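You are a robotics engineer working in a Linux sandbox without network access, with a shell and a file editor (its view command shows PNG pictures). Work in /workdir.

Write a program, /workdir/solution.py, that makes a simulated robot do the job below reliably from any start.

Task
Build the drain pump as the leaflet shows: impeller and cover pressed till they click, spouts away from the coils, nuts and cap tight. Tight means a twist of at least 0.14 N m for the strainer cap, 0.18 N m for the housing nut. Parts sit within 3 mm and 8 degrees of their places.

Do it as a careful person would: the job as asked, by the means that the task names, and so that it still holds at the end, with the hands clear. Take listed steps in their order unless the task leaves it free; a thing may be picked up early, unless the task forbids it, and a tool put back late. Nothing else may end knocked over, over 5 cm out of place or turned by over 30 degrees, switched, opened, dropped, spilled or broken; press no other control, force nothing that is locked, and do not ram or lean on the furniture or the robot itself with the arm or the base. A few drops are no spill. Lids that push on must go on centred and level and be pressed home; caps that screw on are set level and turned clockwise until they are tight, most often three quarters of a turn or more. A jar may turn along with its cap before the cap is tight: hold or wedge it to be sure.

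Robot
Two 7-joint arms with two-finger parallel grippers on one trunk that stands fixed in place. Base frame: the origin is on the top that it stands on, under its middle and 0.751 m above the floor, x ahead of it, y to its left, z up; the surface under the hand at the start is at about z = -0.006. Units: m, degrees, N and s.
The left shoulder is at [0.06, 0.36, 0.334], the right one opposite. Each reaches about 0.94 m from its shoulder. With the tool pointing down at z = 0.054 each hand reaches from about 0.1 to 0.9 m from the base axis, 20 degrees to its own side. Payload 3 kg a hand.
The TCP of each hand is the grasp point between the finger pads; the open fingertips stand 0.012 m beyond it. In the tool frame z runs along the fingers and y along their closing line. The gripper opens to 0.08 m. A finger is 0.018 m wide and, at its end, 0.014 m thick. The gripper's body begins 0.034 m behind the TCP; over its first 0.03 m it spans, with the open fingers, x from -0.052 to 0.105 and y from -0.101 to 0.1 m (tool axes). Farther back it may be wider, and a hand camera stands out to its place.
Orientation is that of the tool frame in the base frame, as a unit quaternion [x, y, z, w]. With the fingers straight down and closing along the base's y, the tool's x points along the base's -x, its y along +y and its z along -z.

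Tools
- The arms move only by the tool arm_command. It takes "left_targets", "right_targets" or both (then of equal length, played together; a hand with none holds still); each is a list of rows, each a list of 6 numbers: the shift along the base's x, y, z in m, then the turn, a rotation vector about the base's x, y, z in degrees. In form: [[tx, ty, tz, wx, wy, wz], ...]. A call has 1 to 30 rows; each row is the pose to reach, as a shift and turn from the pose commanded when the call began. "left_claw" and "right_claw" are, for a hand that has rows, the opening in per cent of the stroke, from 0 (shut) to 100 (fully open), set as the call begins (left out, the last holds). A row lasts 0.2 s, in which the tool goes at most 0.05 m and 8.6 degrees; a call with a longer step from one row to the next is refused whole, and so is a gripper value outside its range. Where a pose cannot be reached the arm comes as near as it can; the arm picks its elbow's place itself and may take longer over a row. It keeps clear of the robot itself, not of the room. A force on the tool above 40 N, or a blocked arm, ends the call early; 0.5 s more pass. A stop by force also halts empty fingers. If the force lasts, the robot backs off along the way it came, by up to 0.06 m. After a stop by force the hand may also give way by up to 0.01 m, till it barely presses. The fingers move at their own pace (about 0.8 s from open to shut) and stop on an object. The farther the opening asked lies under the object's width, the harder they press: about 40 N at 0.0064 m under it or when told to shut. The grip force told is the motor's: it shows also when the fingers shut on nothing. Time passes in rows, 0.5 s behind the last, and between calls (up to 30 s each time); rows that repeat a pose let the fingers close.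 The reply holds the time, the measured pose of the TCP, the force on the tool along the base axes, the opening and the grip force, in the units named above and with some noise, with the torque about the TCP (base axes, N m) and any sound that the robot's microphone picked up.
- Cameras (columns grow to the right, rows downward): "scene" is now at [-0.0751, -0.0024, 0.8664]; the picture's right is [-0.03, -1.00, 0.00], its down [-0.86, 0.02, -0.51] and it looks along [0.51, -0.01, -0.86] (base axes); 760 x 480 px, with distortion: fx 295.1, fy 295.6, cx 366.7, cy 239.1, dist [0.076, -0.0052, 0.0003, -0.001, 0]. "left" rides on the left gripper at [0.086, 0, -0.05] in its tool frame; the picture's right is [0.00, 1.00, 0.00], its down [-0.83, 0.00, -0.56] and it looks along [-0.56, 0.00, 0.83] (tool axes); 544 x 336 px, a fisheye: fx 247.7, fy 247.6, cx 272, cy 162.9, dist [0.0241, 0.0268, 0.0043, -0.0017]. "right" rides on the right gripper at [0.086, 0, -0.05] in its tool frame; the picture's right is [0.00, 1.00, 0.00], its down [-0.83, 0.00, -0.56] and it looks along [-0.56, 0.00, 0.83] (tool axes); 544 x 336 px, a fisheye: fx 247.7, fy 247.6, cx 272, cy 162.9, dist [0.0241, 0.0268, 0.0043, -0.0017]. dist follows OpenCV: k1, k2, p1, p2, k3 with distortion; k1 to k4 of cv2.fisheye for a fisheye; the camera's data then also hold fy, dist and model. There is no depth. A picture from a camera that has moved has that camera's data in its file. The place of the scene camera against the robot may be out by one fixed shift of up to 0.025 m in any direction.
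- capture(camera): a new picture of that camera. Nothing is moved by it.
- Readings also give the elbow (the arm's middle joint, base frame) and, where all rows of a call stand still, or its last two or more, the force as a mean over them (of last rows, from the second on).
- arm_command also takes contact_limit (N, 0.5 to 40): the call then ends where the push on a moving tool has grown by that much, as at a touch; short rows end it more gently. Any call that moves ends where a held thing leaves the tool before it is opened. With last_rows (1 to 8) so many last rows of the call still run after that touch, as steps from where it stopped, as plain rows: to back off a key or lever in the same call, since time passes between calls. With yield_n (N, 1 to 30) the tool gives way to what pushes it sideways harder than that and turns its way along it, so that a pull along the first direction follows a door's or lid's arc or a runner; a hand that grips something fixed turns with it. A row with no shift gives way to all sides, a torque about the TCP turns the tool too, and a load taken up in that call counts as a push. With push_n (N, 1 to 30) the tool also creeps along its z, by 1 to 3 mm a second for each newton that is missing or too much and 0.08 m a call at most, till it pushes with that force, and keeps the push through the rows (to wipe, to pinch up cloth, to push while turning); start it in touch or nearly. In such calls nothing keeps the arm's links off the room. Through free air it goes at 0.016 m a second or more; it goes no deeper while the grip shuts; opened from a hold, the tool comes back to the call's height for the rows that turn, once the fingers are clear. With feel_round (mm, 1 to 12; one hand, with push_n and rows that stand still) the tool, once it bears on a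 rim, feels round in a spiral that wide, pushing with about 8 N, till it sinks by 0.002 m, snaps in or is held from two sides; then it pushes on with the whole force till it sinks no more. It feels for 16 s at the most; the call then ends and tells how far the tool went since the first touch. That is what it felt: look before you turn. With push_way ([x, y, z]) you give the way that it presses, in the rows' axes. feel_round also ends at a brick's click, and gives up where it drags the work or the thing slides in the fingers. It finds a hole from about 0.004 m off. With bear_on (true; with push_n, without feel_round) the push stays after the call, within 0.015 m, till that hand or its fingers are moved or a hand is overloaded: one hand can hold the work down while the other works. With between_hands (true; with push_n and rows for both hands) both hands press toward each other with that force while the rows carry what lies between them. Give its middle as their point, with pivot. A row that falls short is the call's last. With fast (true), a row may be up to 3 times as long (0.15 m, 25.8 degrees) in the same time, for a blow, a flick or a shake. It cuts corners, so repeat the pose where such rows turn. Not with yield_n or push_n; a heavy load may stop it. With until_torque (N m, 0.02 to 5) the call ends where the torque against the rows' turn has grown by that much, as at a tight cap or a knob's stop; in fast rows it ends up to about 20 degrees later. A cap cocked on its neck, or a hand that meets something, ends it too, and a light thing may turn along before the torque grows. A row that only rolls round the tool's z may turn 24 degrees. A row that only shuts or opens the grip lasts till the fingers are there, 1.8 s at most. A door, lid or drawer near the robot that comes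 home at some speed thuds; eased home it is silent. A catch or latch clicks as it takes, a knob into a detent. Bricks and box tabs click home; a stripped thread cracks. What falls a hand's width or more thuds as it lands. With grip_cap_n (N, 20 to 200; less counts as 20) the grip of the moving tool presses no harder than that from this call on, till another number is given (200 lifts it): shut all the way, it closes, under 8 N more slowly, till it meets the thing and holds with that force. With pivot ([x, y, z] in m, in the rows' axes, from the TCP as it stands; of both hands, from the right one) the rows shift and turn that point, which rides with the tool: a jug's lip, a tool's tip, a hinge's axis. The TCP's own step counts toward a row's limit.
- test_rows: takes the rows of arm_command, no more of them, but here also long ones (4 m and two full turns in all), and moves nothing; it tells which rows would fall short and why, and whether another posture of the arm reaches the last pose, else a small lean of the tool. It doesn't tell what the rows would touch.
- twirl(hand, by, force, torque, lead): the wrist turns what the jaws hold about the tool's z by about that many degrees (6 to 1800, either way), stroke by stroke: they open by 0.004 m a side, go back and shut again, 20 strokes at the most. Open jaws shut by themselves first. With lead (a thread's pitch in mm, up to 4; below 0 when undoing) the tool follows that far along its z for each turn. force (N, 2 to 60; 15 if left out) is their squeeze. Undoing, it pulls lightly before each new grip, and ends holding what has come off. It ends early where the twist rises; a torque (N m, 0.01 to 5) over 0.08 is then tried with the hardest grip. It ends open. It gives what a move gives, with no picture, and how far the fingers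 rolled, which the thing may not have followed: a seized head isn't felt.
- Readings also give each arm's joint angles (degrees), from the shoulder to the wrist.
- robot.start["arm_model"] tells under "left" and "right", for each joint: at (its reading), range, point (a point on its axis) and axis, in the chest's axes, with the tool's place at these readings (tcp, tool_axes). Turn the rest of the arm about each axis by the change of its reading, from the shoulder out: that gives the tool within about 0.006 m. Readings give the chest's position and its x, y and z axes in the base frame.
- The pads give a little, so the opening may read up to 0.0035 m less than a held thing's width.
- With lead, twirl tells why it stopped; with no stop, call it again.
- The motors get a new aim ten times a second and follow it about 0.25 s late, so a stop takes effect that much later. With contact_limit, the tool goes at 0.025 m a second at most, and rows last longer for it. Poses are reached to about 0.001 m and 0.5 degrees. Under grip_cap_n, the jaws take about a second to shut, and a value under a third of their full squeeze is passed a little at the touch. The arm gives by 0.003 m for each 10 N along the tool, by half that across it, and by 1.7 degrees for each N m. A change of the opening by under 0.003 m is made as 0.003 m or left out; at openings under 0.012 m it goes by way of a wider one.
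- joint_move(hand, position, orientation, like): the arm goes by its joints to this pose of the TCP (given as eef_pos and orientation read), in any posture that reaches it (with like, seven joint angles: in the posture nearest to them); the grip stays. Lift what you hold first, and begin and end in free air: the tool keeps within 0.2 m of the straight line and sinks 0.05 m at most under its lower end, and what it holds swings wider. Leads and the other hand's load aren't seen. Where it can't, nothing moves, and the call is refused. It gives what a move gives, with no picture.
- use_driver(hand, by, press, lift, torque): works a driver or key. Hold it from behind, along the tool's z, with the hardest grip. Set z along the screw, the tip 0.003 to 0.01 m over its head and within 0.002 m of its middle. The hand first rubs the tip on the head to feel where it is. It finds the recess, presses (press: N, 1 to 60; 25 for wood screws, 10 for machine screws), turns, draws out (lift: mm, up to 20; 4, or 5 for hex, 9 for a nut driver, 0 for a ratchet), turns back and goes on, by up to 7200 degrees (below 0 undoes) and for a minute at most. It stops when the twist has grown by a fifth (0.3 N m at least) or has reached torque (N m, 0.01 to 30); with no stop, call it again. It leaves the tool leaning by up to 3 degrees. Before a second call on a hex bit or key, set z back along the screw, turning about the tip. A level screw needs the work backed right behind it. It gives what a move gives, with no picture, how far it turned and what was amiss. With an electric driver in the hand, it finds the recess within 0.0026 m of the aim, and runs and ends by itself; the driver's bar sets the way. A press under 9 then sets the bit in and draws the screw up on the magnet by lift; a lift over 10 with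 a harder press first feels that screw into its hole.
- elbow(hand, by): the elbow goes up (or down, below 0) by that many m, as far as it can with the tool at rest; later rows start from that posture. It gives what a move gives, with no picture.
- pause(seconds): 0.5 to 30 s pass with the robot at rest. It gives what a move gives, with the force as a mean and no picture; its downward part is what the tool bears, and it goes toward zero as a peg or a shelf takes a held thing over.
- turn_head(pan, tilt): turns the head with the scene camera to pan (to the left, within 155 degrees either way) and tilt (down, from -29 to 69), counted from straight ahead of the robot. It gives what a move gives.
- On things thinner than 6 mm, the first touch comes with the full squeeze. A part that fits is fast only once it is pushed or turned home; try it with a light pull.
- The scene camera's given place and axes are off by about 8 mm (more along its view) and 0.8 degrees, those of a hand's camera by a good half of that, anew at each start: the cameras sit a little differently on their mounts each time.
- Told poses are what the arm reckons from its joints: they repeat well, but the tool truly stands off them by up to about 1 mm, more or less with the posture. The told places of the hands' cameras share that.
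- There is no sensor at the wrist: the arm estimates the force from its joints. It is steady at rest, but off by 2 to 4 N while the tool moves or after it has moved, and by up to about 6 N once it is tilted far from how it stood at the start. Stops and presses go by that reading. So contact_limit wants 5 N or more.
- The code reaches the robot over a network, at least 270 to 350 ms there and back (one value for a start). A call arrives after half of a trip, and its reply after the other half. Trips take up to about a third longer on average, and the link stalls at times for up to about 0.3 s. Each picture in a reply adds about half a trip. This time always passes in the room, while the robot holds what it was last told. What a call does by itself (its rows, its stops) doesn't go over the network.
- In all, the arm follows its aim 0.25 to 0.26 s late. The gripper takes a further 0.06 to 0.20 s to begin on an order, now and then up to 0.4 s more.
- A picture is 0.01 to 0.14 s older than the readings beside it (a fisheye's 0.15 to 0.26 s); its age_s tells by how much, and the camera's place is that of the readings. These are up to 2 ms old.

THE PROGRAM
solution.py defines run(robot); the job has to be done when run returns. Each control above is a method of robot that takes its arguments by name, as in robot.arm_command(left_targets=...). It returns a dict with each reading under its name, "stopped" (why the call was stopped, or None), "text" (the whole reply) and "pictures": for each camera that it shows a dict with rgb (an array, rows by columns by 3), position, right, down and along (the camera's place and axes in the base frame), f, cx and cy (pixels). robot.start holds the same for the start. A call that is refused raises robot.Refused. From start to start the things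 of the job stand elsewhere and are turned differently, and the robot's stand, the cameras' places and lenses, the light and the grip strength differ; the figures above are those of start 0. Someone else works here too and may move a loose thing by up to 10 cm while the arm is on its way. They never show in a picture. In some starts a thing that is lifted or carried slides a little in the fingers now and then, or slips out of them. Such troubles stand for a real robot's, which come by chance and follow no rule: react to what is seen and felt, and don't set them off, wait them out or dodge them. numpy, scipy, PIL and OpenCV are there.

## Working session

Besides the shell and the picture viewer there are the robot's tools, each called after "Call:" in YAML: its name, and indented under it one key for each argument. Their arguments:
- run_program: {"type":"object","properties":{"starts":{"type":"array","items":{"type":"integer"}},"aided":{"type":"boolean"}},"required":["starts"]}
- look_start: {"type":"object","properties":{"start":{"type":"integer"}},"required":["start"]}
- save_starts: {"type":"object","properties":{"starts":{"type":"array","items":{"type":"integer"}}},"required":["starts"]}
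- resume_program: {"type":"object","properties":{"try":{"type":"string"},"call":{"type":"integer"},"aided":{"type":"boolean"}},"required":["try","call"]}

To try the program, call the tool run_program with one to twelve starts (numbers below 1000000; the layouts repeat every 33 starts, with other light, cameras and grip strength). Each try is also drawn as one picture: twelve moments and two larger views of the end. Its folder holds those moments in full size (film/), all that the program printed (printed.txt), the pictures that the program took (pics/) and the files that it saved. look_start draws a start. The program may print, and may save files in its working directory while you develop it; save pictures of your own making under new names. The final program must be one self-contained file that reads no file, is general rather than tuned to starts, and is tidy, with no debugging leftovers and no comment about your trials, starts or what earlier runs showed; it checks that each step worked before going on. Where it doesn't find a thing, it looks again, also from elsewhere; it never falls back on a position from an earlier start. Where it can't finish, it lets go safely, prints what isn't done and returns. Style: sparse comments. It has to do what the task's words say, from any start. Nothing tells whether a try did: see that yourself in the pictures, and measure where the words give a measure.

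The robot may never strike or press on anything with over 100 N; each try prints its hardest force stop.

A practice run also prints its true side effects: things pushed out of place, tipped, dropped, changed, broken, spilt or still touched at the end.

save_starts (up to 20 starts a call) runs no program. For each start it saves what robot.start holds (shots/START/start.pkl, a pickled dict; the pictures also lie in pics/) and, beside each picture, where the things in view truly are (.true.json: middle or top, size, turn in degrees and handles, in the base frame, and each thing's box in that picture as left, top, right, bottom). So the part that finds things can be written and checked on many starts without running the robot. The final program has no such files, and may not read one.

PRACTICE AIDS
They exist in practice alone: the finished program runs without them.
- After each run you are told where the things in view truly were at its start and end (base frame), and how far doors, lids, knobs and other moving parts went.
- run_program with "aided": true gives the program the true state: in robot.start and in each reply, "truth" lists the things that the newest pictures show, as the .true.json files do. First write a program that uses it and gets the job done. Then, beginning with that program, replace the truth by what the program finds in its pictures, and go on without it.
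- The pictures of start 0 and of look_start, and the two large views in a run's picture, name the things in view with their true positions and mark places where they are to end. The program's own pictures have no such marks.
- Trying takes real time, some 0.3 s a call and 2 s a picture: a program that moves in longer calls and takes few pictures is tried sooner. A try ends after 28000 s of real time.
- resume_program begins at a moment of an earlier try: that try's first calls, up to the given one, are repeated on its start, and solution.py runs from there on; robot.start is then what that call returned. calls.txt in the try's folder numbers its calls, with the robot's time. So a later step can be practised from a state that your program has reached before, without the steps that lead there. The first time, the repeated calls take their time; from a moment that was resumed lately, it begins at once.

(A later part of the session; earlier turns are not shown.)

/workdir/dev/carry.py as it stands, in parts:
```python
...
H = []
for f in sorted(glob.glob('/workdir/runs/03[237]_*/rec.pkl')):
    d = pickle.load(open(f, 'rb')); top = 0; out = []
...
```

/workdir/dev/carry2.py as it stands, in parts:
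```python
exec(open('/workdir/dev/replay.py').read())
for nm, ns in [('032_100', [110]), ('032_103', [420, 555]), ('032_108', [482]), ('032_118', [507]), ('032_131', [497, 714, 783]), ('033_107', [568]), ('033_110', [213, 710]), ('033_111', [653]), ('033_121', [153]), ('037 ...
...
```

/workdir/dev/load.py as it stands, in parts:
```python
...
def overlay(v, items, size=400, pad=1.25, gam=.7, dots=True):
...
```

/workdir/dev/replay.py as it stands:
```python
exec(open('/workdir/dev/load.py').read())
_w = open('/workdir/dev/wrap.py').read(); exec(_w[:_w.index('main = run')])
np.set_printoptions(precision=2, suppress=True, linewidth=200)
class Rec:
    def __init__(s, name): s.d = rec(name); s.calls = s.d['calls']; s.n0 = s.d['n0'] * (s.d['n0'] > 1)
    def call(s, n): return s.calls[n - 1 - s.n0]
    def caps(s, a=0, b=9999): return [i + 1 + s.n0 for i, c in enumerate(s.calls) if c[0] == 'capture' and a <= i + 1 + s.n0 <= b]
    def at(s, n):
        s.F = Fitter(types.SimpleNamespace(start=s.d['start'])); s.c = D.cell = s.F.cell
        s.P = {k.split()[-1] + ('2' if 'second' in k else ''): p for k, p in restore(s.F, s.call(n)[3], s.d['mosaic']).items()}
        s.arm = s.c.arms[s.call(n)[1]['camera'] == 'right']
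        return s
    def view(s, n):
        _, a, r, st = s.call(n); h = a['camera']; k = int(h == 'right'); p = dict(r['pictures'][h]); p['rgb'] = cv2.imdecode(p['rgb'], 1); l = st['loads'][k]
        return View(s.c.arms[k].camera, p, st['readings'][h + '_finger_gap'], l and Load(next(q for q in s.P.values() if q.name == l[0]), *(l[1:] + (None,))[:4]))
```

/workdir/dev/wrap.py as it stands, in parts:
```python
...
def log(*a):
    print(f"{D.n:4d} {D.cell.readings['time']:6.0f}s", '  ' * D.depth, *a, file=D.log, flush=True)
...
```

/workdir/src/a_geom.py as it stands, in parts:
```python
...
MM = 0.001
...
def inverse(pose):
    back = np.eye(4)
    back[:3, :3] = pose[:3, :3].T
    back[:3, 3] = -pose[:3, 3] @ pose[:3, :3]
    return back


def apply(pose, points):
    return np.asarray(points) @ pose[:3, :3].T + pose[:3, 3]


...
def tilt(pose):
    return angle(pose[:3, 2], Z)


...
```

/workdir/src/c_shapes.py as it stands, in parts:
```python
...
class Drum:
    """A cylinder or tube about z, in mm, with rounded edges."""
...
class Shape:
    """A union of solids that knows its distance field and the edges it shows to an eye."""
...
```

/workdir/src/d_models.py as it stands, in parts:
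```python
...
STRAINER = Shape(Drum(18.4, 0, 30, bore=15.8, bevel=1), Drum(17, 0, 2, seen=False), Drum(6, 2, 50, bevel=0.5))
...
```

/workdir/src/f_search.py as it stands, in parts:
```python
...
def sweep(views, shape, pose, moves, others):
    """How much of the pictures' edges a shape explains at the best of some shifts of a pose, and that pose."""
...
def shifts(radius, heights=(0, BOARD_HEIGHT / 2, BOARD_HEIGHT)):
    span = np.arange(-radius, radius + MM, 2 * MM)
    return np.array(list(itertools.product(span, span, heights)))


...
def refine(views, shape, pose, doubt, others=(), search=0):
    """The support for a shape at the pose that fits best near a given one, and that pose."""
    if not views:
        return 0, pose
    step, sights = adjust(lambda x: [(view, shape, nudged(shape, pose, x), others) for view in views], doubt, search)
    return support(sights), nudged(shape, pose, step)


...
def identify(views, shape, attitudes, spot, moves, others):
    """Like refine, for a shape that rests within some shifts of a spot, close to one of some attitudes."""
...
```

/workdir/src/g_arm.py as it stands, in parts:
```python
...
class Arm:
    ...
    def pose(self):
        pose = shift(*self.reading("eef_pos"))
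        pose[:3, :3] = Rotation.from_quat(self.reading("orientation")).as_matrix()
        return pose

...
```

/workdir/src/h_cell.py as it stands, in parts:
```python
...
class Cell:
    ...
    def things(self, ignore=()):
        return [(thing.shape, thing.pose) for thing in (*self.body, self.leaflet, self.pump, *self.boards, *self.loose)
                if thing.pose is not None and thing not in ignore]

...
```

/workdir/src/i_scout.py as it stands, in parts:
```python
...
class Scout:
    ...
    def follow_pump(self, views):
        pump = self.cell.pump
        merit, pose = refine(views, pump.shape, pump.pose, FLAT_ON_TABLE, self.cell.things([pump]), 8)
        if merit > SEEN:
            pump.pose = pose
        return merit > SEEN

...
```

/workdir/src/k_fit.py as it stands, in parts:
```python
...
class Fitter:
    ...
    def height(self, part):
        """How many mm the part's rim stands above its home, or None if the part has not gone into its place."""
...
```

```bash
cd /workdir && sed -n '/======== second housing nut/,$p' runs/040_start173/log.txt | cut -c1-200 | head -50
```

```text
 597   1282s  install ======== second housing nut
 603   1294s      . l 19 [ 13.88 -11.8   51.95  15.18  11.67  95.22] {} at [ 221.9 -242.4  160. ] F [2.0, 0.2, 1.1] Tz -0.11 gap 0.0346 0.0 
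 605   1296s      . l 3 [  0.    -0.   -52.72   0.     0.    -0.  ] {} at [ 222.4 -242.8  107.6] F [1.1, -0.4, 3.2] Tz -0.09 gap 0.0346 0.0 
 606   1296s      recognise -> second housing nut 3 0.16 err [188.4  -82.76  -2.49] tilt 84.6/0 yaw -67.5/-101.0 [1]
 606   1296s    inspect -> False  [11]
 608   1300s    . l 7 [ 26.85  16.04 135.7   -2.65  19.97  23.77] {} at [ 249.  -226.   242.9] F [2.6, -1.6, 1.2] Tz -0.23 gap 0.0346 0.0 
 613   1310s    . l 14 [ -10.83 -133.54    0.     -0.      0.    -72.  ] {} at [ 292.3 -315.8  220.3] F [2.7, -0.8, 0.9] Tz 0.02 gap 0.0346 0.1 
 614   1310s    recognise -> second housing nut 2 0.77 err [-1.3   0.24 -0.38] tilt 1.3/0 yaw 0.0/-101.0 [0]
 616   1317s      . l 13 [ 61.91 259.7  201.46 -13.48 -15.89  12.74] {} at [354.2 -57.4 421.8] F [0.2, 1.3, 2.7] Tz -0.1 gap 0.0346 0.1 
 618   1320s      . l 10 [-168.21   58.07  157.15  -12.65    7.86   37.6 ] {} at [185.5   0.9 579.3] F [1.0, 0.5, -0.1] Tz -0.25 gap 0.0346 0.1 
 620   1324s      . l 10 [-24.51  94.23  26.67   1.53  27.13  34.85] {} at [161.2  95.4 605.2] F [0.5, -0.4, 2.4] Tz -0.06 gap 0.0346 0.0 
 622   1327s      . l 12 [-192.32   43.19  104.78  -23.1   -23.44  -52.57] {} at [-31.4 138.8 710.5] F [2.0, -1.6, 1.1] Tz -0.32 gap 0.0346 0.0 
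 624   1331s      . l 12 [-55.88 177.33 107.57 -32.73  -6.06 -49.08] {} at [-86.7 315.4 818.2] F [1.2, -1.0, 1.2] Tz -0.38 gap 0.0346 0.1 
 625   1331s      recognise -> second housing nut 0 0.00  [0]
 625   1331s    inspect -> False  [13]
 625   1331s    recognise -> second housing nut 3 0.27 err [ 143.23 -246.66    0.3 ] tilt 178.3/0 yaw -180.0/-101.0 [1]
 625   1331s    recognise -> second housing nut 3 0.45 err [-157.71 -139.39  -65.5 ] tilt 11.6/0 yaw -4.0/56.0 [1]
 625   1331s    recognise -> second housing nut 3 0.27 err [ 91.87 188.31  -5.86] tilt 6.2/0 yaw 3.3/-101.0 [1]
 625   1331s      refine recognise 0.39
 625   1331s      refine recognise 0.40
 625   1331s    recognise -> second housing nut 1 0.46 err [ 75.12 -21.97 -56.89] tilt 86.7/0 yaw 126.9/56.0 [0]
 625   1331s      refine recognise 0.35
 625   1331s    recognise -> second housing nut 2 0.30 err [ 49.8  202.38  11.16] tilt 168.0/0 yaw -179.8/-101.0 [1]
 625   1331s    recognise -> second housing nut 3 0.27 err [ 94.6  183.81  -2.28] tilt 69.0/0 yaw 114.0/-101.0 [1]
 625   1331s    recognise -> second housing nut 3 0.25 err [ 93.39 186.9   -3.55] tilt 2.4/0 yaw 0.0/-101.0 [1]
 625   1331s      refine recognise 0.47
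 625   1331s    recognise -> second housing nut 3 0.55 err [-151.44 -120.66  -74.52] tilt 90.9/0 yaw 100.8/56.0 [1]
 625   1331s      refine recognise 0.38
 625   1331s    recognise -> second housing nut 1 0.47 err [-196.74  216.31  -55.37] tilt 23.4/0 yaw -1.3/56.0 [0]
 625   1331s    recognise -> second housing nut 2 0.77 err [-1.65  0.3  -0.58] tilt 1.2/0 yaw 0.0/-101.0 [0]
 628   1347s      . l 20 [ -89.66 -441.04 -386.11   24.29  -40.45   32.01] {} at [-491.6  -35.9  586.6] F [2.3, 0.0, 0.7] Tz -0.44 gap 0.0346 0.1 
 630   1352s      . l 20 [ 322.86 -149.99 -491.9    26.81  -56.37   29.01] {} at [-168.4 -186.3   95.7] F [-0.5, 1.2, 0.2] Tz -0.2 gap 0.0346 0.1 
 632   1354s      . l 4 [ 86.19  15.02 -51.88   5.14 -10.78   4.3 ] {} at [ -82.3 -170.5   43.5] F [-1.9, -0.1, 2.0] Tz -0.14 gap 0.0346 0.0 
 633   1354s      recognise -> second housing nut 1 0.73 err [-1.76  0.08  1.61] tilt 1.1/0 yaw -0.0/-101.0 [0]
 633   1354s    inspect -> True err [-1.76  0.08  1.61] tilt 0.0/0 yaw 0.0/-101.0 [15]
 633   1354s    next_move -> left cost 4.7 lean 30 STAGED [9]
 633   1354s    take 
 634   1364s      . l 1 [0. 0. 0. 0. 0. 0.] {'left_claw': 48.8} at [ -82.5 -170.5   43.4] F [-1.8, 0.0, 2.2] Tz -0.13 gap 0.0388 0.0 
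 634   1364s    take TROUBLE no free way for the arm
 634   1364s    recover 
 636   1367s      . l 2 [-0.1  -0.21  2.19  0.   -0.   -0.01] {} at [ -82.5 -170.9   45.9] F [0.3, 1.5, 1.4] Tz -0.25 gap 0.0388 0.1 
 639   1370s      . l 4 [13.24 -2.8  21.27  3.1  14.68 -0.  ] {} at [ -69.6 -174.3   66.7] F [0.5, 0.5, -0.2] Tz -0.02 gap 0.0388 0.1 
 640   1370s      recognise -> second housing nut 2 0.84 err [-0.12 -0.39 -1.1 ] tilt 1.0/0 yaw 4.0/-101.0 [0]
 640   1370s    inspect -> True err [-0.12 -0.39 -1.1 ] tilt 0.0/0 yaw 0.0/-101.0 [5]
 640   1370s    next_move -> left cost 7.6 lean 30 STAGED [8]
 640   1370s    take 
 641   1380s      . l 1 [0. 0. 0. 0. 0. 0.] {'left_claw': 48.8} at [ -69.4 -174.4   66.8] F [0.6, 0.4, -0.2] Tz -0.01 gap 0.0388 0.1 
 641   1380s    take TROUBLE no free way for the arm
 641   1380s    recover 
 643   1384s      . l 4 [-11.66   2.06 -23.98  -3.08 -14.68   0.17] {} at [ -81.6 -171.5   43. ] F [-0.6, 1.9, 2.5] Tz -0.14 gap 0.0388 0.0 
```

```bash
cd /workdir && sed -n '/======== strainer$/,$p' runs/040_start166/log.txt | cut -c1-200 | head -60
```

```text
 648   1409s  install ======== strainer
 650   1412s      . l 2 [-0.84  0.07 19.96  0.25  0.07 -0.29] {} at [ 58.13   9.6  215.49] F [1.0, -0.5, -1.1] Tz -0.06 gap 0.034 0.1 
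 652   1417s      . l 20 [131.89 151.26 -32.44  46.6  -12.12  96.71] {} at [356.7 -93.1 177.2] F [0.5, -1.4, -1.0] Tz 0.07 gap 0.034 0.1 
 654   1421s      . l 11 [47.4  81.31 32.45 33.4  -9.43 51.13] {} at [404.2 -11.6 210.2] F [1.1, -0.8, 0.6] Tz -0.09 gap 0.034 0.1 
 660   1428s      recognise -> strainer 3 0.75 err [-0.04 -0.56  0.1 ] tilt 0.3/0 yaw 1.5/-8.0 [0]
 660   1428s    inspect -> True err [-0.04 -0.56  0.1 ] tilt 0.0/0 yaw 0.0/-8.0 [14]
 660   1428s    next_move -> left cost 1.7 lean 6 direct [1]
 660   1428s    take 
 661   1432s      . l 1 [0. 0. 0. 0. 0. 0.] {'left_claw': 32.5} at [339.7  26.4 132.4] F [1.2, -1.7, 2.3] Tz 0.0 gap 0.026 0.1 
 663   1436s      refine take 0.76
 664   1439s      . l 10 [  0.3    0.04 -45.    -0.    -0.    -0.  ] {'contact_limit': 8} at [330.9  20.6  52. ] F [1.0, 0.2, 2.9] Tz 0.22 gap 0.026 0.1 
 665   1440s      . l 1 [0. 0. 0. 0. 0. 0.] {'left_claw': 0.0} at [330.9  20.6  52.1] F [0.8, 0.0, 2.9] Tz 0.22 gap 0.011 44.1 
 666   1440s      see_load -> 0.76 err [ 0.68 -0.69 -0.14] tilt 0.8/0 yaw -0.2/-8.0 [0]
 667   1442s      . l 5 [-0.3  -0.04 45.    0.    0.    0.  ] {} at [331.2  20.7  97.6] F [0.8, 0.6, 0.1] Tz -0.02 gap 0.011 43.7 
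 667   1442s    take -> err [ 0.48 -0.49  0.6 ] tilt 0.1/0 yaw -0.2/-8.0 [10]
 667   1442s    insert 
 667   1442s      hover 
 670   1446s          see_load -> 0.61 err [ 1.14 -1.58 -0.61] tilt 0.1/0 yaw -34.3/-42.0 [0]
 670   1446s          see_load -> 0.60 err [ 2.82 -3.97 -5.01] tilt 1.9/0 yaw -34.3/-42.0 [0]
 670   1446s          see_load -> 0.62 err [ 1.13 -1.57 -0.58] tilt 0.1/0 yaw -34.3/-42.0 [0]
 670   1446s          see_load -> 0.54 err [ 2.1  -2.74  0.44] tilt 8.3/0 yaw -34.0/-42.0 [0]
 670   1446s          see_load -> 0.50 err [ 1.69 -2.28  0.65] tilt 7.3/0 yaw -34.1/-42.0 [0]
 670   1446s        check_load -> err [ 0.56 -1.16  0.54] tilt 0.0/0 yaw -34.3/-42.0 [1]
 670   1446s          refine follow_pump 0.59
 670   1446s        follow_pump -> 1 pump err [-0.22  0.43 -0.52  0.5 ] [0]
 671   1449s      . l 5 [ -0.03  -0.6  -20.    -0.    -0.    -0.1 ] {'contact_limit': 8} at [ -0.11  -0.31 198.72] F [1.5, -0.5, 2.1] Tz 0.17 gap 0.011 43.9 
 672   1450s      . l 2 [ 0.  0. -8. -0. -0. -0.] {'contact_limit': 8} at [ -0.39  -0.18 190.92] F [0.0, -0.2, 2.3] Tz 0.09 gap 0.011 43.8 
 673   1451s        . l 1 [ 0.   0.  -1.5 -0.  -0.  -0. ] {'contact_limit': 6} at [ -0.16  -0.18 189.92] F [-0.4, -0.4, 2.2] Tz 0.08 gap 0.011 44.1 
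 674   1453s        . l 6 [ 0.   0.  -7.5 -0.  -0.  -0. ] {'contact_limit': 6} at [ -0.17   0.04 181.82] F [0.4, 0.5, 1.8] Tz 0.21 gap 0.011 43.6 
 675   1456s        . l 10 [  0.   0. -29.  -0.  -0.  -0.] {'contact_limit': 6} at [ -0.1   -0.   152.72] F [0.0, -0.6, 1.9] Tz 0.22 gap 0.011 44.1 
 675   1456s      sink -> -0.3 [6]
 675   1456s      let_go 
 676   1457s        . l 1 [0. 0. 0. 0. 0. 0.] {'left_claw': 26.2} at [ -0.    -0.05 152.92] F [0.0, -0.8, 2.2] Tz 0.22 gap 0.021 0.0 
 677   1460s        . l 7 [ 0.  0. 66.  0.  0.  0.] {} at [  0.04  -0.48 219.02] F [0.9, -0.3, -0.2] Tz -0.11 gap 0.021 0.1 
 679   1461s      . l 3 [ 12.1  -18.5   33.86  -0.9   -0.41  -5.03] {} at [ -2.91  21.88 252.72] F [-0.3, 0.6, 0.5] Tz 0.02 gap 0.021 0.1 
 682   1467s      . l 20 [  -3.66   11.75    1.69  -15.47   13.06 -117.2 ] {} at [ -4.42   9.42 254.32] F [0.9, -1.2, 1.0] Tz -0.03 gap 0.021 0.0 
 684   1468s      . l 1 [-0.06  0.12  0.1  -0.42  0.21 -1.73] {} at [ -4.74   9.45 254.62] F [2.0, -0.2, 1.0] Tz 0.01 gap 0.021 0.1 
 685   1468s        refine follow_pump 0.62
 685   1468s      follow_pump -> 2 pump err [-0.25  0.59 -0.52  0.62] [1]
 685   1468s      refine review 0.48
 685   1468s    review -> None err [ 0.03 -0.64  8.44] tilt 0.6/0 yaw -154.4/-42.0 TRUE on pump [ -0.31  -1.32 101.  ] home 101 tilt 0 yaw 113.0 [8]
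 685   1468s    recover 
 689   1477s      . l 17 [ -5.57 -14.33  -1.56  11.91 -14.99  95.22] {} at [  6.03  19.68 235.81] F [0.6, 1.0, 0.2] Tz 0.0 gap 0.021 0.0 
 692   1482s      . l 18 [-13.59  24.92   1.56 -13.67 -13.41  95.22] {} at [  7.57  -8.11 237.22] F [1.4, 0.7, 1.2] Tz -0.04 gap 0.021 0.0 
 693   1482s        refine recognise 0.32
 693   1482s        refine recognise 0.43
 693   1482s      recognise -> strainer 3 0.56 err [  1.14  -0.03 -11.51] tilt 175.1/0 yaw 179.3/-42.0 [4]
 693   1482s    inspect -> True err [  1.14  -0.03 -11.51] tilt 175.1/0 yaw -167.7/-42.0 [13]
 693   1482s    next_move TROUBLE no arm can take it
 693   1482s    recover 
 695   1515s      . l 6 [  0.24  -3.91 -19.95  -0.     0.    24.12] {} at [  8.97  -4.7  216.92] F [0.0, 0.2, 2.0] Tz 0.11 gap 0.021 0.1 
 698   1520s      . l 19 [ 22.59 -17.19  -1.56   6.99  17.83 -95.22] {} at [ -4.64  20.57 215.72] F [0.7, -0.4, 0.7] Tz -0.05 gap 0.021 0.1 
 701   1526s      . l 20 [  -2.47   10.97    1.35  -15.39   13.03 -116.66] {} at [ -6.59   9.09 216.62] F [1.4, -0.2, 0.6] Tz 0.19 gap 0.021 0.0 
 703   1527s      . l 1 [-0.07  0.17  0.21 -0.55  0.27 -2.27] {} at [ -6.78   9.4  216.62] F [-0.6, -0.7, 0.5] Tz 0.11 gap 0.021 0.1 
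 704   1527s        refine recognise 0.44
 704   1527s      recognise -> strainer 3 0.60 err [  0.47  -0.14 -11.76] tilt 177.2/0 yaw 180.0/-42.0 [4]
 704   1527s    inspect -> True err [  0.47  -0.14 -11.76] tilt 177.2/0 yaw -147.1/-42.0 [28]
 704   1527s    next_move TROUBLE no arm can take it
 704   1527s    recover 
 710   1568s      . l 20 [  -4.67    7.04    0.87    2.04   16.68 -120.76] {} at [  6.29  11.45 216.02] F [1.0, -0.2, 0.4] Tz 0.05 gap 0.021 0.0 
```

```bash
cd /workdir && cat > /tmp/a.py <<'E'
exec(open('/workdir/dev/replay.py').read())
ims=[]
for nm in ('040_166','040_165','040_162'):
    R=Rec(nm); L=open(glob.glob('/workdir/runs/'+nm.replace('_','_start')+'/log.txt')[0]).read()
    l=[x for x in L[L.index('======== strainer\n'):].splitlines() if 'review ->' in x][0]; n=int(l.split()[0]); print(l[:150])
    caps=R.caps(0,n)[-2:]; R.at(caps[-1]); p=R.P['strainer']
    for k in caps:
        v=R.view(k); T=R.c.pump.pose@p.seat
        ims+= [overlay(v,[(STRAINER,T)],300,1.5,dots=False),overlay(v,[(STRAINER,T)],300,1.5)]
cv2.imwrite('/tmp/o.png',np.vstack([np.hstack(ims[i:i+4]) for i in (0,4,8)])[...,::-1])
E
python3 /tmp/a.py; for f in runs/03[237]_start*/log.txt runs/040*/log.txt; do sed -n '/======== strainer$/,/DONE strainer/p' $f | grep "refine review\|review ->" | head -2 | awk '{printf "%s ", $0}' | tr -s ' ' | cut -c1-130; echo; done | grep .
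```

```text
 685   1468s    review -> None err [ 0.03 -0.64  8.44] tilt 0.6/0 yaw -154.4/-42.0 TRUE on pump [ -0.31  -1.32 101.  ] home 101 tilt 0 yaw 113.0 [8]
 570   1172s    review -> 0.2 err [-0.33 -0.04 -0.75] tilt 0.4/0 yaw 139.4/168.0 TRUE on pump [ -0.52   0.3  101.  ] home 101 tilt 0 yaw 29.0 [6]
 541   1220s    review -> -0.6 err [ 0.23  0.43 -1.11] tilt 0.3/0 yaw 42.1/166.0 TRUE on pump [  0.08  -0.46 101.  ] home 101 tilt 0 yaw 124.0 [5]
 607 1264s refine review 0.50 607 1264s review -> 0.2 err [-0.02 -0.58 0.39] tilt 0.1/0 yaw -160.4/-42.0 TRUE on pump [ -0.31 -1.3
 561 1186s refine review 0.59 561 1186s review -> -1.0 err [ 0.83 0.29 -0.62] tilt 0.5/0 yaw -24.2/63.0 TRUE on pump [ -0.82 -0.82
 636 1383s refine review 0.70 636 1383s review -> 0.3 err [ 0.2 -0.02 -0.15] tilt 0.3/0 yaw -120.4/-68.0 TRUE on pump [ 0.56 0.53 
 700 1418s refine review 0.69 700 1418s review -> 0.1 err [-0.23 -0.79 0.44] tilt 1.4/0 yaw 103.3/54.0 TRUE on pump [ -0.22 -0.13 
 591 1265s refine review 0.67 591 1265s review -> -0.5 err [-0.87 -0.19 -1.46] tilt 0.5/0 yaw 16.1/-94.0 TRUE on pump [ 0.21 -0.13
 568 1239s refine review 0.72 568 1239s review -> 1.5 err [-1.02 0.5 1.19] tilt 0.9/0 yaw -52.3/137.0 TRUE on pump [ -0.15 0.31 10
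 670 1400s refine review 0.71 670 1400s review -> 0.3 err [ 0.33 -0.6 0.47] tilt 1.6/0 yaw 153.2/-117.0 TRUE on pump [ -0.54 -0.43
 631 1391s refine review 0.68 631 1391s review -> 0.4 err [1.95 0.77 1.4 ] tilt 2.0/0 yaw 71.3/175.0 TRUE on pump [ -0.45 1.09 101
 724 1486s refine review 0.74 724 1486s review -> -0.6 err [-0.22 -0.13 -0.31] tilt 0.9/0 yaw 135.4/110.0 TRUE on pump [ -0.71 -0.
 674 1526s refine review 0.64 674 1526s review -> 1.2 err [-0.82 -0.06 1.18] tilt 0.4/0 yaw 9.5/156.0 TRUE on pump [ -0.06 -1.32 1
 842 1900s refine review 0.72 842 1900s review -> 0.4 err [-1.04 1.57 -0.19] tilt 0.4/0 yaw -67.0/-1.0 TRUE on pump [ 0.62 -0.81 1
 593 1247s refine review 0.70 593 1247s review -> -0.7 err [-0.47 0.17 -1.2 ] tilt 0.1/0 yaw -15.9/105.0 TRUE on pump [ -0.42 -0.1
 716 1618s refine review 0.66 716 1618s review -> -0.4 err [ 0.06 0.14 -0.35] tilt 0.6/0 yaw 142.4/-41.0 TRUE on pump [ -0.47 1.09
 623 1310s refine review 0.73 623 1310s review -> -0.6 err [-0.8 0.65 -1.4 ] tilt 0.7/0 yaw 123.5/50.0 TRUE on pump [ -1.26 0.24 1
 610 1348s refine review 0.73 610 1348s review -> -0.8 err [-0.61 0.49 -1.21] tilt 0.2/0 yaw 11.1/103.0 TRUE on pump [ 1.93 1.4 10
 643 1426s refine review 0.61 643 1426s review -> 0.3 err [ 0.28 -0.31 1.07] tilt 0.9/0 yaw -178.2/167.0 TRUE on pump [ -0.58 -0.4
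 878 1631s refine review 0.69 878 1631s review -> -0.3 err [-0.08 -0.97 0.36] tilt 0.2/0 yaw 92.8/-121.0 TRUE on pump [ 0.45 0.49 
 582 1260s refine review 0.77 582 1260s review -> -0.2 err [-0.53 -0.13 0.26] tilt 0.2/0 yaw -2.1/170.0 TRUE on pump [ 0.55 0.53 1
 673 1469s refine review 0.70 673 1469s review -> -0.1 err [0.05 0.3 0.05] tilt 0.3/0 yaw -120.7/-20.0 TRUE on pump [ -1.38 -0.5 1
 580 1234s refine review 0.70 580 1234s review -> -0.3 err [0.1 0.56 0.01] tilt 0.1/0 yaw 139.5/169.0 TRUE on pump [ -0.52 0.3 101
 585 1205s refine review 0.67 585 1205s review -> 0.2 err [-0.16 0.31 -0.6 ] tilt 0.7/0 yaw -125.0/-86.0 TRUE on pump [ -0.58 0.53
 549 1194s refine review 0.71 549 1194s review -> 1.3 err [0.22 0.29 0.97] tilt 0.4/0 yaw 11.4/-92.0 TRUE on pump [ 0.33 -1.32 101
 602 1269s refine review 0.58 602 1269s review -> -0.3 err [ 0.06 0.65 -1.37] tilt 0.4/0 yaw 176.2/-26.0 TRUE on pump [ 0.16 -0.46
 568 1161s refine review 0.70 568 1161s review -> -0.4 err [-0.23 -0.34 -0.28] tilt 0.4/0 yaw 15.7/-20.0 TRUE on pump [ 0.42 -0.14
 552 1187s refine review 0.55 552 1187s review -> 0.4 err [-1.15 -0.06 0.08] tilt 1.4/0 yaw -175.9/-38.0 TRUE on pump [ -0.09 0.54
 574 1218s refine review 0.52 574 1218s review -> 0.5 err [ 0.5 -0.25 -0.21] tilt 0.2/0 yaw -129.1/142.0 TRUE on pump [ 0.55 -0.47
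 588 1223s refine review 0.74 588 1223s review -> 1.4 err [-0.5 -0.72 0.08] tilt 0.5/0 yaw -132.8/-116.0 TRUE on pump [ -0.29 -0.4
 577 1167s refine review 0.77 577 1167s review -> 0.3 err [-0.59 -0.16 -0.01] tilt 0.1/0 yaw 114.0/112.0 TRUE on pump [ -1.41 -0.9
 625 1294s refine review 0.72 625 1294s review -> -0.8 err [-0.68 -0.21 -0.26] tilt 0.1/0 yaw 6.2/-103.0 TRUE on pump [ 0.26 -0.46
 541 1220s refine review 0.74 541 1220s review -> -0.6 err [ 0.23 0.43 -1.11] tilt 0.3/0 yaw 42.1/166.0 TRUE on pump [ 0.08 -0.46 
 587 1229s refine review 0.79 587 1229s review -> -0.1 err [ 1.08 -0.26 0.3 ] tilt 0.4/0 yaw -1.5/-169.0 TRUE on pump [ -0.45 0.49
 835 1729s refine review 0.72 835 1729s review -> -0.6 err [ 0.02 -0.8 -0.03] tilt 0.4/0 yaw 135.0/-26.0 TRUE on pump [ -0.71 -0.4
 570 1172s refine review 0.67 570 1172s review -> 0.2 err [-0.33 -0.04 -0.75] tilt 0.4/0 yaw 139.4/168.0 TRUE on pump [ -0.52 0.3 
 685 1468s refine review 0.48 685 1468s review -> None err [ 0.03 -0.64 8.44] tilt 0.6/0 yaw -154.4/-42.0 TRUE on pump [ -0.31 -1.
 574 1202s refine review 0.74 574 1202s review -> -0.6 err [-0.88 -0.32 -0.67] tilt 0.4/0 yaw 6.9/132.0 TRUE on pump [ 0.59 0.52 1
 571 1261s refine review 0.64 571 1261s review -> 0.2 err [ 0.23 0.95 -0.36] tilt 0.7/0 yaw -123.5/-85.0 TRUE on pump [ 0.21 -0.3 
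 563 1185s refine review 0.74 563 1185s review -> -1.0 err [-0.35 -1.17 -1.13] tilt 1.3/0 yaw -25.6/92.0 TRUE on pump [ 0.13 0.92 
 580 1275s refine review 0.66 580 1275s review -> 0.1 err [-0.48 0.17 0.58] tilt 0.6/0 yaw -121.1/-69.0 TRUE on pump [ -0.52 0.02 
 554 1192s refine review 0.60 554 1192s review -> 2.8 err [0.71 1.18 2.79] tilt 2.8/0 yaw -18.2/100.0 TRUE on pump [ 0.41 -0.8 101
 577 1224s refine review 0.69 577 1224s review -> -0.1 err [ 0.02 -0.11 -0.42] tilt 0.1/0 yaw 12.8/-95.0 TRUE on pump [ -0.22 -0.1
```

View /tmp/o.png

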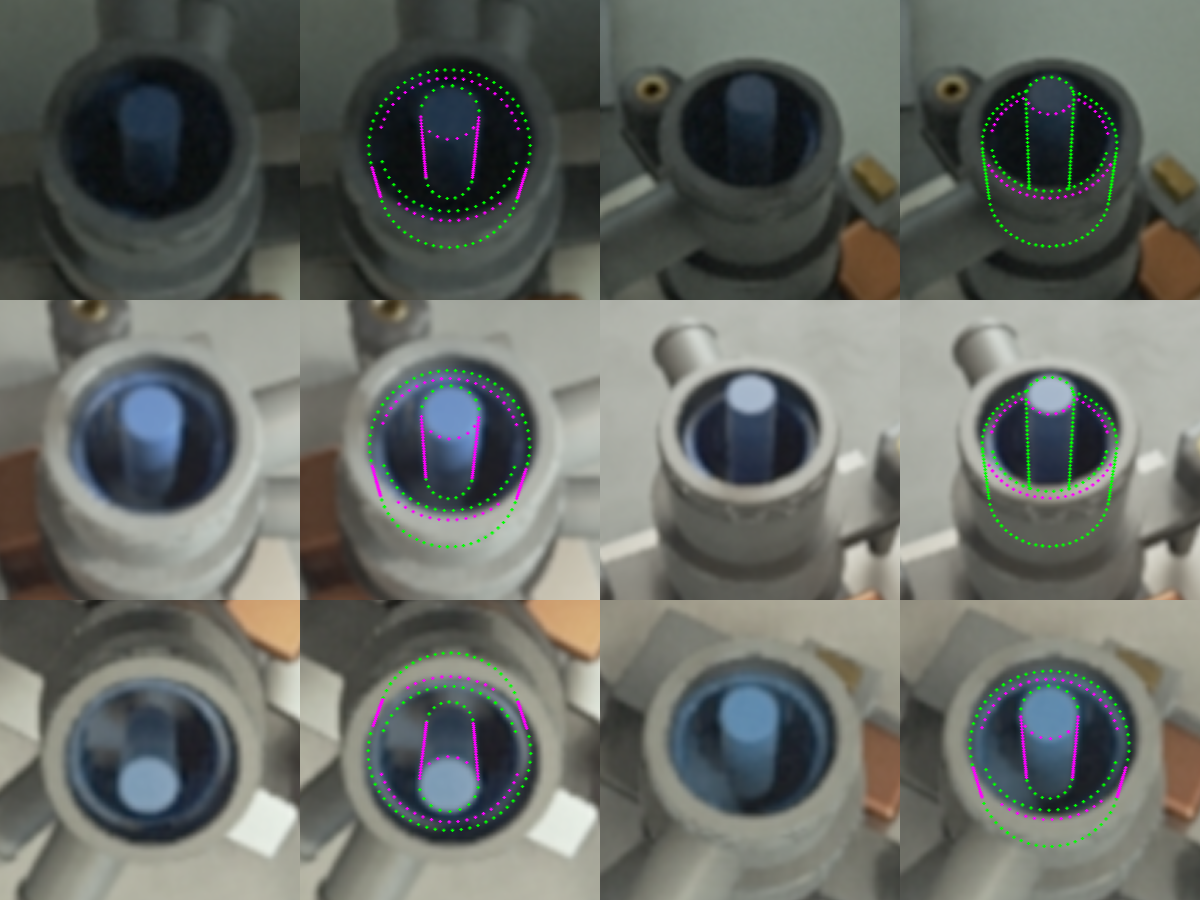

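```bash
cd /workdir && cat src/f_search.py | sed -n 1,75p; sed -n '/======== second housing nut/,/insert/p' runs/033_start107/log.txt | cut -c1-170 | grep -v "see_load\|refine" | head -40;  sed -n '/======== first housing nut/,/insert/p' runs/033_start107/log.txt | cut -c1-170 | grep -v "see_load\|refine" | head -40
```

```text
# ---------------------------------------------------------------- finding things

TONES = np.array([[1 / 3, 1, 0.5], [1 / 3, 0, -1], [1 / 3, -1, 0.5]], np.float32)
FLAT_ON_TABLE, LOOSE = (5, 5, 0.01, 0.01, 0.01, 3), (3, 3, 2, 5, 5, 5)
TONE_SPREAD = np.array([0.35, 0.2, 0.1], np.float32)


class Mosaic:
    """The table from above, pieced together from views, as brightness, warmth and redness against the bare top."""

    STEP = 2.5 * MM

    def __init__(self, views, height, others=()):
        rows, columns = np.mgrid[-0.06:0.7:self.STEP, -0.78:0.78:self.STEP]
        self.points = np.stack([rows, columns, np.full_like(rows, height)], axis=-1)
        total, weights = np.zeros_like(self.points), np.full_like(rows, 1e-9)
        for view in views:
            pixels = view.pixels(self.points)
            weight = unit(view.pose[:3, 3] - self.points)[..., 2] ** 12 * sample(view.openness(others), pixels)
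            total, weights = total + weight[..., None] * np.log(sample(view.image, pixels) + 4), weights + weight
        self.seen = weights > 1e-3
        nearest = ndimage.distance_transform_edt(~self.seen, return_distances=False, return_indices=True)
        tone = (total / weights[..., None] @ TONES)[tuple(nearest)].astype(np.float32)
        bare = [ndimage.percentile_filter(tone[4::8, 4::8, k], share, 15) for k, share in enumerate((65, 20, 50))]
        self.tone = tone - cv2.resize(cv2.blur(np.dstack(bare), (3, 3)), tone.shape[1::-1])
        self.grain = oriented(self.tone / TONE_SPREAD, 0.2) * self.seen[..., None]
        patches = ndimage.label(self.seen & (self.mean(norm(self.grain), 6 * MM) < 0.1))[0]
        even = np.argwhere(((patches > 0) & (np.bincount(patches.ravel())[patches] * self.STEP ** 2 > 0.02)).T)
        outline = [cv2.convexHull(even.astype(np.int32))] if len(even) else []
        self.top = cv2.fillPoly(np.zeros(rows.shape, np.uint8), outline, 1) > 0
        for corners in outlines(others, flat=True):
            cv2.polylines(self.grain, [cv2.convexHull(self.cells(corners)[:, ::-1].copy())], True, (0, 0), 4)

    def cells(self, points):
        return np.round((points - self.points[0, 0])[..., :2] / self.STEP).astype(np.int32)

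    def grid(self, radius):
        reach = int(radius / self.STEP)
        return np.moveaxis(np.mgrid[-reach:reach + 1, -reach:reach + 1], 0, -1) * self.STEP

    def mean(self, image, radius):
        disc = norm(self.grid(radius)) <= radius
        return cv2.filter2D(image.astype(np.float32), -1, disc / disc.sum())

    def peaks(self, score, apart, count):
        score, found = np.where(self.seen, score, 0), []
        while len(found) < count and score.max() > 0:
            found.append(np.unravel_index(score.argmax(), score.shape))
            score[norm(self.points - self.points[found[-1]]) < apart] = 0
        return found

    def spots(self, tone, radius, count):
        """The likeliest places of a thing of some tone and size: it has sharp edges all round, unlike a shadow."""
        outline = self.mean(norm(self.grain), radius + 4 * MM) - norm(self.mean(self.grain, radius + 4 * MM))
        likeness = np.exp(-0.5 * norm((self.tone - tone) / TONE_SPREAD) ** 2)
        score = self.mean(likeness, radius) - 0.7 * self.mean(likeness, radius + 16 * MM)
        score *= np.maximum(outline - 0.03, 0) * self.top * self.mean(self.seen, 0.06)
        return [self.points[at] for at in self.peaks(score, radius + 0.012, count)]

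    def oblongs(self, image, half, rim, yaws, count):
        """Poses of the rectangles that stand out most from a rim round them."""
        grid, scores = self.grid(norm(half) + rim), []
        for yaw in yaws:
            out = np.abs(grid @ turn(Z, yaw)[:2, :2]) - half
            inside, around = (out < 0).all(-1), (out < rim).all(-1) & (out >= 0).any(-1)
            scores.append(cv2.filter2D(image.astype(np.float32), -1, inside / inside.sum() - around / around.sum()))
        scores = np.dstack(scores)
        return [placed(turn(Z, yaws[scores[at].argmax()]), self.points[at])
                for at in self.peaks(scores.max(-1), max(1.5 * min(half), 0.03), count)]


def best_views(views, point, count):
    """The views that have a point nearest and clear of the fingers."""
    clear = [view for view in views
             if view.camera.covers(pixel := view.pixels(point)) and 15 < pixel[1] < FINGER_ROW]
 663   1513s  install ======== second housing nut
 665   1518s      . l 12 [-183.59 -237.71  -80.07   -0.      0.    -27.74] {} at [ 211.1 -245.7  113.9] F [0.8, -0.4, -0.3] Tz 0.01 gap 0.0347 0.1 
 668   1523s      . l 14 [-0.59  8.78  0.   -0.   -0.   72.  ] {} at [ 210.6 -236.5  114.7] F [-0.1, -1.8, -0.1] Tz -0.23 gap 0.0347 0.0 
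 671   1528s      . l 18 [ 13.94 -13.16  45.91  18.62   4.49  95.22] {} at [ 224.8 -249.3  159.4] F [0.7, -0.6, -1.2] Tz 0.0 gap 0.0347 0.1 
 673   1530s      . l 3 [  0.    -0.   -48.01   0.    -0.     0.  ] {} at [ 224.8 -250.3  112.2] F [0.2, 0.5, 0.2] Tz -0.04 gap 0.0347 0.0 
 674   1530s      recognise -> second housing nut 3 0.73 err [ 0.59  0.01 -0.35] tilt 1.5/0 yaw -0.1/-54.0 [0]
 674   1530s    inspect -> True err [ 0.59  0.01 -0.35] tilt 0.0/0 yaw 0.0/-54.0 [12]
 674   1530s    next_move -> left cost 1.9 lean 6 direct [1]
 674   1530s    take 
 675   1534s      . l 1 [0. 0. 0. 0. 0. 0.] {'left_claw': 48.8} at [ 224.6 -250.   112. ] F [0.3, 0.7, 0.0] Tz -0.04 gap 0.0386 0.1 
 677   1535s      . l 3 [-0.03 -0.74 48.01  0.13 -0.    0.01] {} at [ 224.4 -250.3  159.5] F [-0.2, 0.1, -0.6] Tz 0.08 gap 0.0386 0.0 
 679   1539s      . l 12 [-19.02   8.4   -0.   -10.04  -5.84 -61.37] {} at [ 205.8 -241.8  160.1] F [0.5, -0.2, -0.6] Tz -0.11 gap 0.0386 0.0 
 681   1541s      . l 4 [  0.    -0.   -83.81   0.     0.    -0.  ] {} at [ 205.4 -241.7   76.3] F [0.1, -0.5, 0.2] Tz -0.17 gap 0.0386 0.1 
 683   1544s      . l 10 [ -0.77   0.38 -45.    -0.    -0.    -0.  ] {'contact_limit': 8} at [ 205.4 -241.5   31. ] F [0.7, -0.6, 0.0] Tz -0.08 gap 0.0386 0.1 
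 684   1546s      . l 1 [0. 0. 0. 0. 0. 0.] {'left_claw': 0.0} at [ 205.3 -241.4   31.1] F [0.7, -0.7, 0.2] Tz -0.08 gap 0.025 28.5 
 686   1548s      . l 5 [ 0.77 -0.38 45.    0.    0.    0.  ] {} at [ 205.1 -242.1   76.3] F [0.6, -0.5, -1.3] Tz 0.04 gap 0.025 27.9 
 686   1548s    take -> err [ 0.1   0.76 -0.15] tilt 0.0/0 yaw 0.1/-54.0 [13]
 686   1548s    insert 
 525   1188s  install ======== first housing nut
 532   1210s      . r 10 [-233.43   83.    -60.8    -8.43   10.89   37.28] {} at [  85.6 -169.5   58.2] F [1.0, 0.3, 1.3] Tz 0.17 gap 0.0677 0.1 
 533   1210s      recognise -> first housing nut 1 0.73 err [-1.55  2.33 -0.81] tilt 1.1/0 yaw -2.5/-101.0 [0]
 533   1210s    inspect -> True err [-1.55  2.33 -0.81] tilt 0.0/0 yaw 0.0/-101.0 [18]
 533   1210s    next_move -> left cost 5.1 lean 30 direct [5]
 533   1210s    take 
 534   1218s      . l 1 [0. 0. 0. 0. 0. 0.] {'left_claw': 48.8} at [ 56.4 747.7 294. ] F [1.2, -0.1, 0.1] Tz -0.05 gap 0.0393 0.1 
 536   1222s      . r 15 [ 279.24 -241.59   85.81    1.5   -18.41  -55.72] {} at [ 364.6 -411.   143.7] F [1.2, 0.8, 1.6] Tz 0.02 gap 0.0677 0.0 
 542   1240s      . l 20 [-167.73 -280.86 -343.31   24.86  -23.88  -95.19] {} at [ 312.3 -148.8  106.9] F [0.4, 0.5, -1.5] Tz -0.11 gap 0.0393 0.0 
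 544   1243s      . l 6 [-154.35  -37.28  -43.26   -5.57    8.55  -28.36] {} at [ 158.  -186.6   64.4] F [0.3, -0.8, -1.1] Tz -0.16 gap 0.0393 0.0 
 546   1245s      . l 4 [-42.36   8.44  -1.64  -4.79   8.21  -5.76] {} at [ 116.2 -177.7   62.3] F [-0.5, -1.8, -1.2] Tz -0.16 gap 0.0393 0.0 
 548   1247s      . l 6 [-112.81   -8.08    7.35   -4.93    0.73  -19.59] {} at [   3.3 -185.9   69.8] F [0.6, -0.6, -1.5] Tz -0.19 gap 0.0393 0.0 
 550   1251s      . l 10 [  1.65  -1.79 -45.     0.    -0.    -0.  ] {'contact_limit': 8} at [   4.9 -187.6   25.2] F [0.7, 0.0, 0.5] Tz -0.16 gap 0.0393 0.1 
 551   1252s      . l 1 [0. 0. 0. 0. 0. 0.] {'left_claw': 0.0} at [   4.8 -187.1   24.7] F [0.1, 0.1, 0.5] Tz -0.22 gap 0.0247 27.9 
 553   1255s      . l 5 [-1.65  1.79 45.   -0.    0.    0.  ] {} at [   3.4 -185.6   69.3] F [0.6, -1.8, -0.8] Tz -0.17 gap 0.0247 27.6 
 553   1255s    take -> err [ 0.31  0.28 -1.21] tilt 0.1/0 yaw 0.3/-101.0 [28]
 553   1255s    insert 
```

```bash
cd /workdir && cat > dev/stem.py <<'E'
exec(open('/workdir/dev/replay.py').read())
STEM = Shape(Drum(6, 26, 50, bevel=0.5))
for f in sorted(glob.glob('/workdir/runs/03[237]_start*/log.txt')+glob.glob('/workdir/runs/040_start*/log.txt')):
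    L=open(f).read(); nm=f.split('/')[-2].replace('start','')
    if '======== strainer\n' not in L: continue
    R=Rec(nm); out=[]
    for key in ('strainer','housing'):
        l=[x for x in L[L.index('======== '+key+'\n'):].splitlines() if 'review ->' in x][0]; n=int(l.split()[0])
        caps=R.caps(0,n)[-2:]; R.at(caps[-1]); p=R.P['strainer']; V=[R.view(k) for k in caps]
        R.F.scout.follow_pump(V)
        if key=='housing': R.P['housing'].pose=R.c.pump.pose@R.P['housing'].seat
        home,others=R.c.pump.pose@p.seat,R.c.things([p])
        pose=sweep(V,STEM,home,shifts(2*MM,np.arange(-2,12)*MM),others)[1]
        m,pose=refine(V,STEM,pose,(2,2,2,3,3,3),others); p.pose=pose
        a=identify(V,STEM,[home],apply(home,[0,0,.026]),shifts(0.014,np.arange(0,40,2)*MM),others)
        out.append(f'{key} {m:.2f} h {R.F.height(p) and round(R.F.height(p),1)} {apply(inverse(home)@pose,[0,0,.05])/MM-[0,0,50]} tilt {tilt(pose):.1f} astray {a[0]:.2f}')
    print(nm,*out,flush=True)
E
timeout 560 python3 dev/stem.py
```

```text
032_100 strainer 0.63 h 0.2 [-0.31 -0.57 -0.03] tilt 0.8 astray 0.66 housing 0.33 h 1.8 [-2.86  1.52  1.58] tilt 0.7 astray 0.38
032_103 strainer 0.61 h -0.6 [-0.42 -0.88 -1.26] tilt 2.1 astray 0.63 housing 0.28 h 1.2 [-2.62  1.52  1.01] tilt 0.5 astray 0.32
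032_104 strainer 0.66 h 0.2 [-0.02  0.    0.02] tilt 0.4 astray 0.66 housing 0.38 h None [-2.1   0.82 11.14] tilt 1.7 astray 0.41
032_108 strainer 0.72 h -0.2 [ 0.5   0.21 -0.57] tilt 1.1 astray 0.73 housing 0.35 h 1.5 [-0.5  -1.89  1.48] tilt 0.1 astray 0.39
032_112 strainer 0.67 h -0.1 [-0.46  0.36 -0.48] tilt 1.3 astray 0.66 housing 0.28 h None [-2.26  0.97  9.6 ] tilt 0.8 astray 0.40
032_117 strainer 0.64 h 1.3 [-0.06  0.22  1.2 ] tilt 0.5 astray 0.65 housing 0.35 h 2.0 [ 1.64 -1.6   1.62] tilt 1.2 astray 0.42
032_118 strainer 0.76 h -0.3 [ 0.11  0.34 -0.4 ] tilt 0.5 astray 0.76 housing 0.29 h 2.7 [-0.6   0.53  2.45] tilt 0.8 astray 0.39
032_126 strainer 0.73 h -0.0 [ 0.49  1.02 -0.36] tilt 1.1 astray 0.73 housing 0.26 h 2.2 [-0.07 -0.17  1.94] tilt 0.8 astray 0.44
032_131 strainer 0.73 h -0.0 [ 0.06 -0.26 -0.22] tilt 0.5 astray 0.73 housing 0.31 h -1.8 [ 0.41  3.42 -2.01] tilt 0.6 astray 0.38
033_101 strainer 0.65 h 1.0 [ 0.16 -1.19  0.87] tilt 0.4 astray 0.66 housing 0.28 h 2.1 [-0.76 -2.26  1.72] tilt 1.3 astray 0.40
033_107 strainer 0.63 h 0.7 [-0.28 -0.41  0.37] tilt 0.9 astray 0.63 housing 0.23 h 1.9 [-0.31 -0.01  1.62] tilt 0.9 astray 0.37
033_109 strainer 0.72 h -0.3 [-0.67  0.41 -0.62] tilt 1.1 astray 0.74 housing 0.25 h 5.4 [1.77 3.15 5.12] tilt 1.0 astray 0.42
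033_110 strainer 0.65 h -0.7 [ 0.77  1.13 -0.97] tilt 0.9 astray 0.66 housing 0.31 h 6.1 [0.29 4.66 5.37] tilt 2.4 astray 0.37
033_111 strainer 0.75 h -0.0 [ 0.08  0.01 -0.93] tilt 2.8 astray 0.76 housing 0.25 h 2.2 [0.19 0.68 2.07] tilt 0.5 astray 0.33
033_120 strainer 0.69 h -0.7 [ 0.54  0.1  -0.9 ] tilt 0.7 astray 0.70 housing 0.40 h 1.4 [-0.5   0.67  0.88] tilt 1.5 astray 0.44
033_121 strainer 0.65 h 0.6 [-0.12 -0.    0.19] tilt 1.2 astray 0.68 housing 0.38 h None [-2.18 -1.48 11.02] tilt 1.4 astray 0.37
033_125 strainer 0.74 h 0.1 [-0.    0.68 -0.32] tilt 1.2 astray 0.72 housing 0.32 h 3.7 [-0.09 -0.49  3.42] tilt 0.8 astray 0.39
033_130 strainer 0.68 h -0.1 [ 0.15  0.27 -0.4 ] tilt 0.9 astray 0.68 housing 0.26 h 6.7 [2.38 2.92 6.43] tilt 0.7 astray 0.39
033_137 strainer 0.68 h 0.1 [-0.94  0.02 -0.23] tilt 1.2 astray 0.68 housing 0.36 h None [-2.62  0.16 11.92] tilt 0.6 astray 0.40
037_132 strainer 0.68 h -0.0 [-0.27  0.96 -0.29] tilt 0.8 astray 0.68 housing 0.19 h 1.6 [ 0.41 -0.21  1.43] tilt 0.6 astray 0.36
037_135 strainer 0.70 h 0.1 [-0.21 -0.2  -0.15] tilt 0.6 astray 0.71 housing 0.29 h -1.3 [ 1.84 -1.97 -1.49] tilt 0.8 astray 0.34
037_139 strainer 0.68 h 1.2 [-0.13 -0.53  1.12] tilt 0.3 astray 0.68 housing 0.26 h 2.0 [-0.09 -0.04  1.15] tilt 2.8 astray 0.36
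037_148 strainer 0.66 h 0.5 [ 0.07 -0.73  0.19] tilt 1.0 astray 0.66 housing 0.24 h -0.1 [ 2.27 -1.98 -0.2 ] tilt 0.4 astray 0.40
037_149 strainer 0.65 h -0.3 [-0.27 -0.14 -0.33] tilt 0.2 astray 0.66 housing 0.21 h 1.7 [ 0.06 -0.38  1.63] tilt 0.3 astray 0.42
037_152 strainer 0.73 h 0.4 [-0.47 -0.24  0.1 ] tilt 1.0 astray 0.73 housing 0.24 h 0.6 [1.18 2.15 0.51] tilt 0.3 astray 0.37
037_156 strainer 0.71 h 0.6 [1.11 0.05 0.13] tilt 1.4 astray 0.72 housing 0.28 h None [-3.29  0.66 11.19] tilt 0.6 astray 0.36
037_157 strainer 0.62 h 1.9 [0.91 0.39 1.24] tilt 2.0 astray 0.65 housing 0.28 h 4.5 [-0.88  2.65  4.38] tilt 0.5 astray 0.36
037_160 strainer 0.68 h 0.6 [-0.34 -0.87  0.18] tilt 1.2 astray 0.68 housing 0.34 h 1.3 [-1.08  1.28  0.85] tilt 1.5 astray 0.42
037_161 strainer 0.70 h -0.5 [-0.57 -0.36 -0.62] tilt 0.5 astray 0.72 housing 0.24 h 6.8 [ 1.74 -2.89  6.55] tilt 0.7 astray 0.40
040_162 strainer 0.70 h 0.0 [ 0.3   0.5  -0.35] tilt 1.2 astray 0.72 housing 0.26 h None [ 2.19 -1.22  8.9 ] tilt 0.6 astray 0.33
040_163 strainer 0.69 h 0.1 [-0.42  0.8  -0.22] tilt 0.9 astray 0.69 housing 0.29 h 0.9 [-2.02  2.19  0.56] tilt 1.0 astray 0.40
040_164 strainer 0.69 h -0.4 [-0.    0.4  -0.61] tilt 0.7 astray 0.70 housing 0.25 h 0.4 [ 2.02 -1.03  0.17] tilt 0.7 astray 0.35
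040_165 strainer 0.63 h 0.4 [ 0.08  0.38 -0.02] tilt 1.2 astray 0.67 housing 0.36 h 3.4 [-0.55 -0.69  3.21] tilt 0.5 astray 0.26
040_166 strainer 0.68 h 0.7 [-0.03 -0.23  0.47] tilt 0.8 astray 0.68 housing 0.20 h None [ 0.62 -2.96  9.59] tilt 0.5 astray 0.38
040_167 strainer 0.70 h -0.1 [-0.05  0.17 -0.41] tilt 1.0 astray 0.73 housing 0.24 h 1.5 [ 1.32 -0.3   1.27] tilt 0.7 astray 0.31
040_168 strainer 0.69 h 0.6 [ 0.12 -0.58  0.08] tilt 1.5 astray 0.70 housing 0.27 h None [-1.   -1.81  9.76] tilt 0.8 astray 0.35
040_169 strainer 0.71 h -0.2 [ 0.3   0.62 -0.62] tilt 1.2 astray 0.75 housing 0.32 h 0.3 [-2.95 -0.75 -0.02] tilt 1.1 astray 0.35
040_170 strainer 0.72 h 0.5 [-0.23 -0.6  -0.07] tilt 1.7 astray 0.72 housing 0.28 h None [-2.4   0.63 10.17] tilt 1.4 astray 0.32
040_171 strainer 0.64 h -0.9 [-0.28 -0.11 -1.25] tilt 1.0 astray 0.63 housing 0.28 h -0.1 [ 0.4   3.25 -0.45] tilt 1.2 astray 0.36
040_172 strainer 0.64 h -0.1 [-0.29  0.22 -0.2 ] tilt 0.4 astray 0.64 housing 0.34 h 1.2 [2.66 2.28 0.28] tilt 2.8 astray 0.31
```

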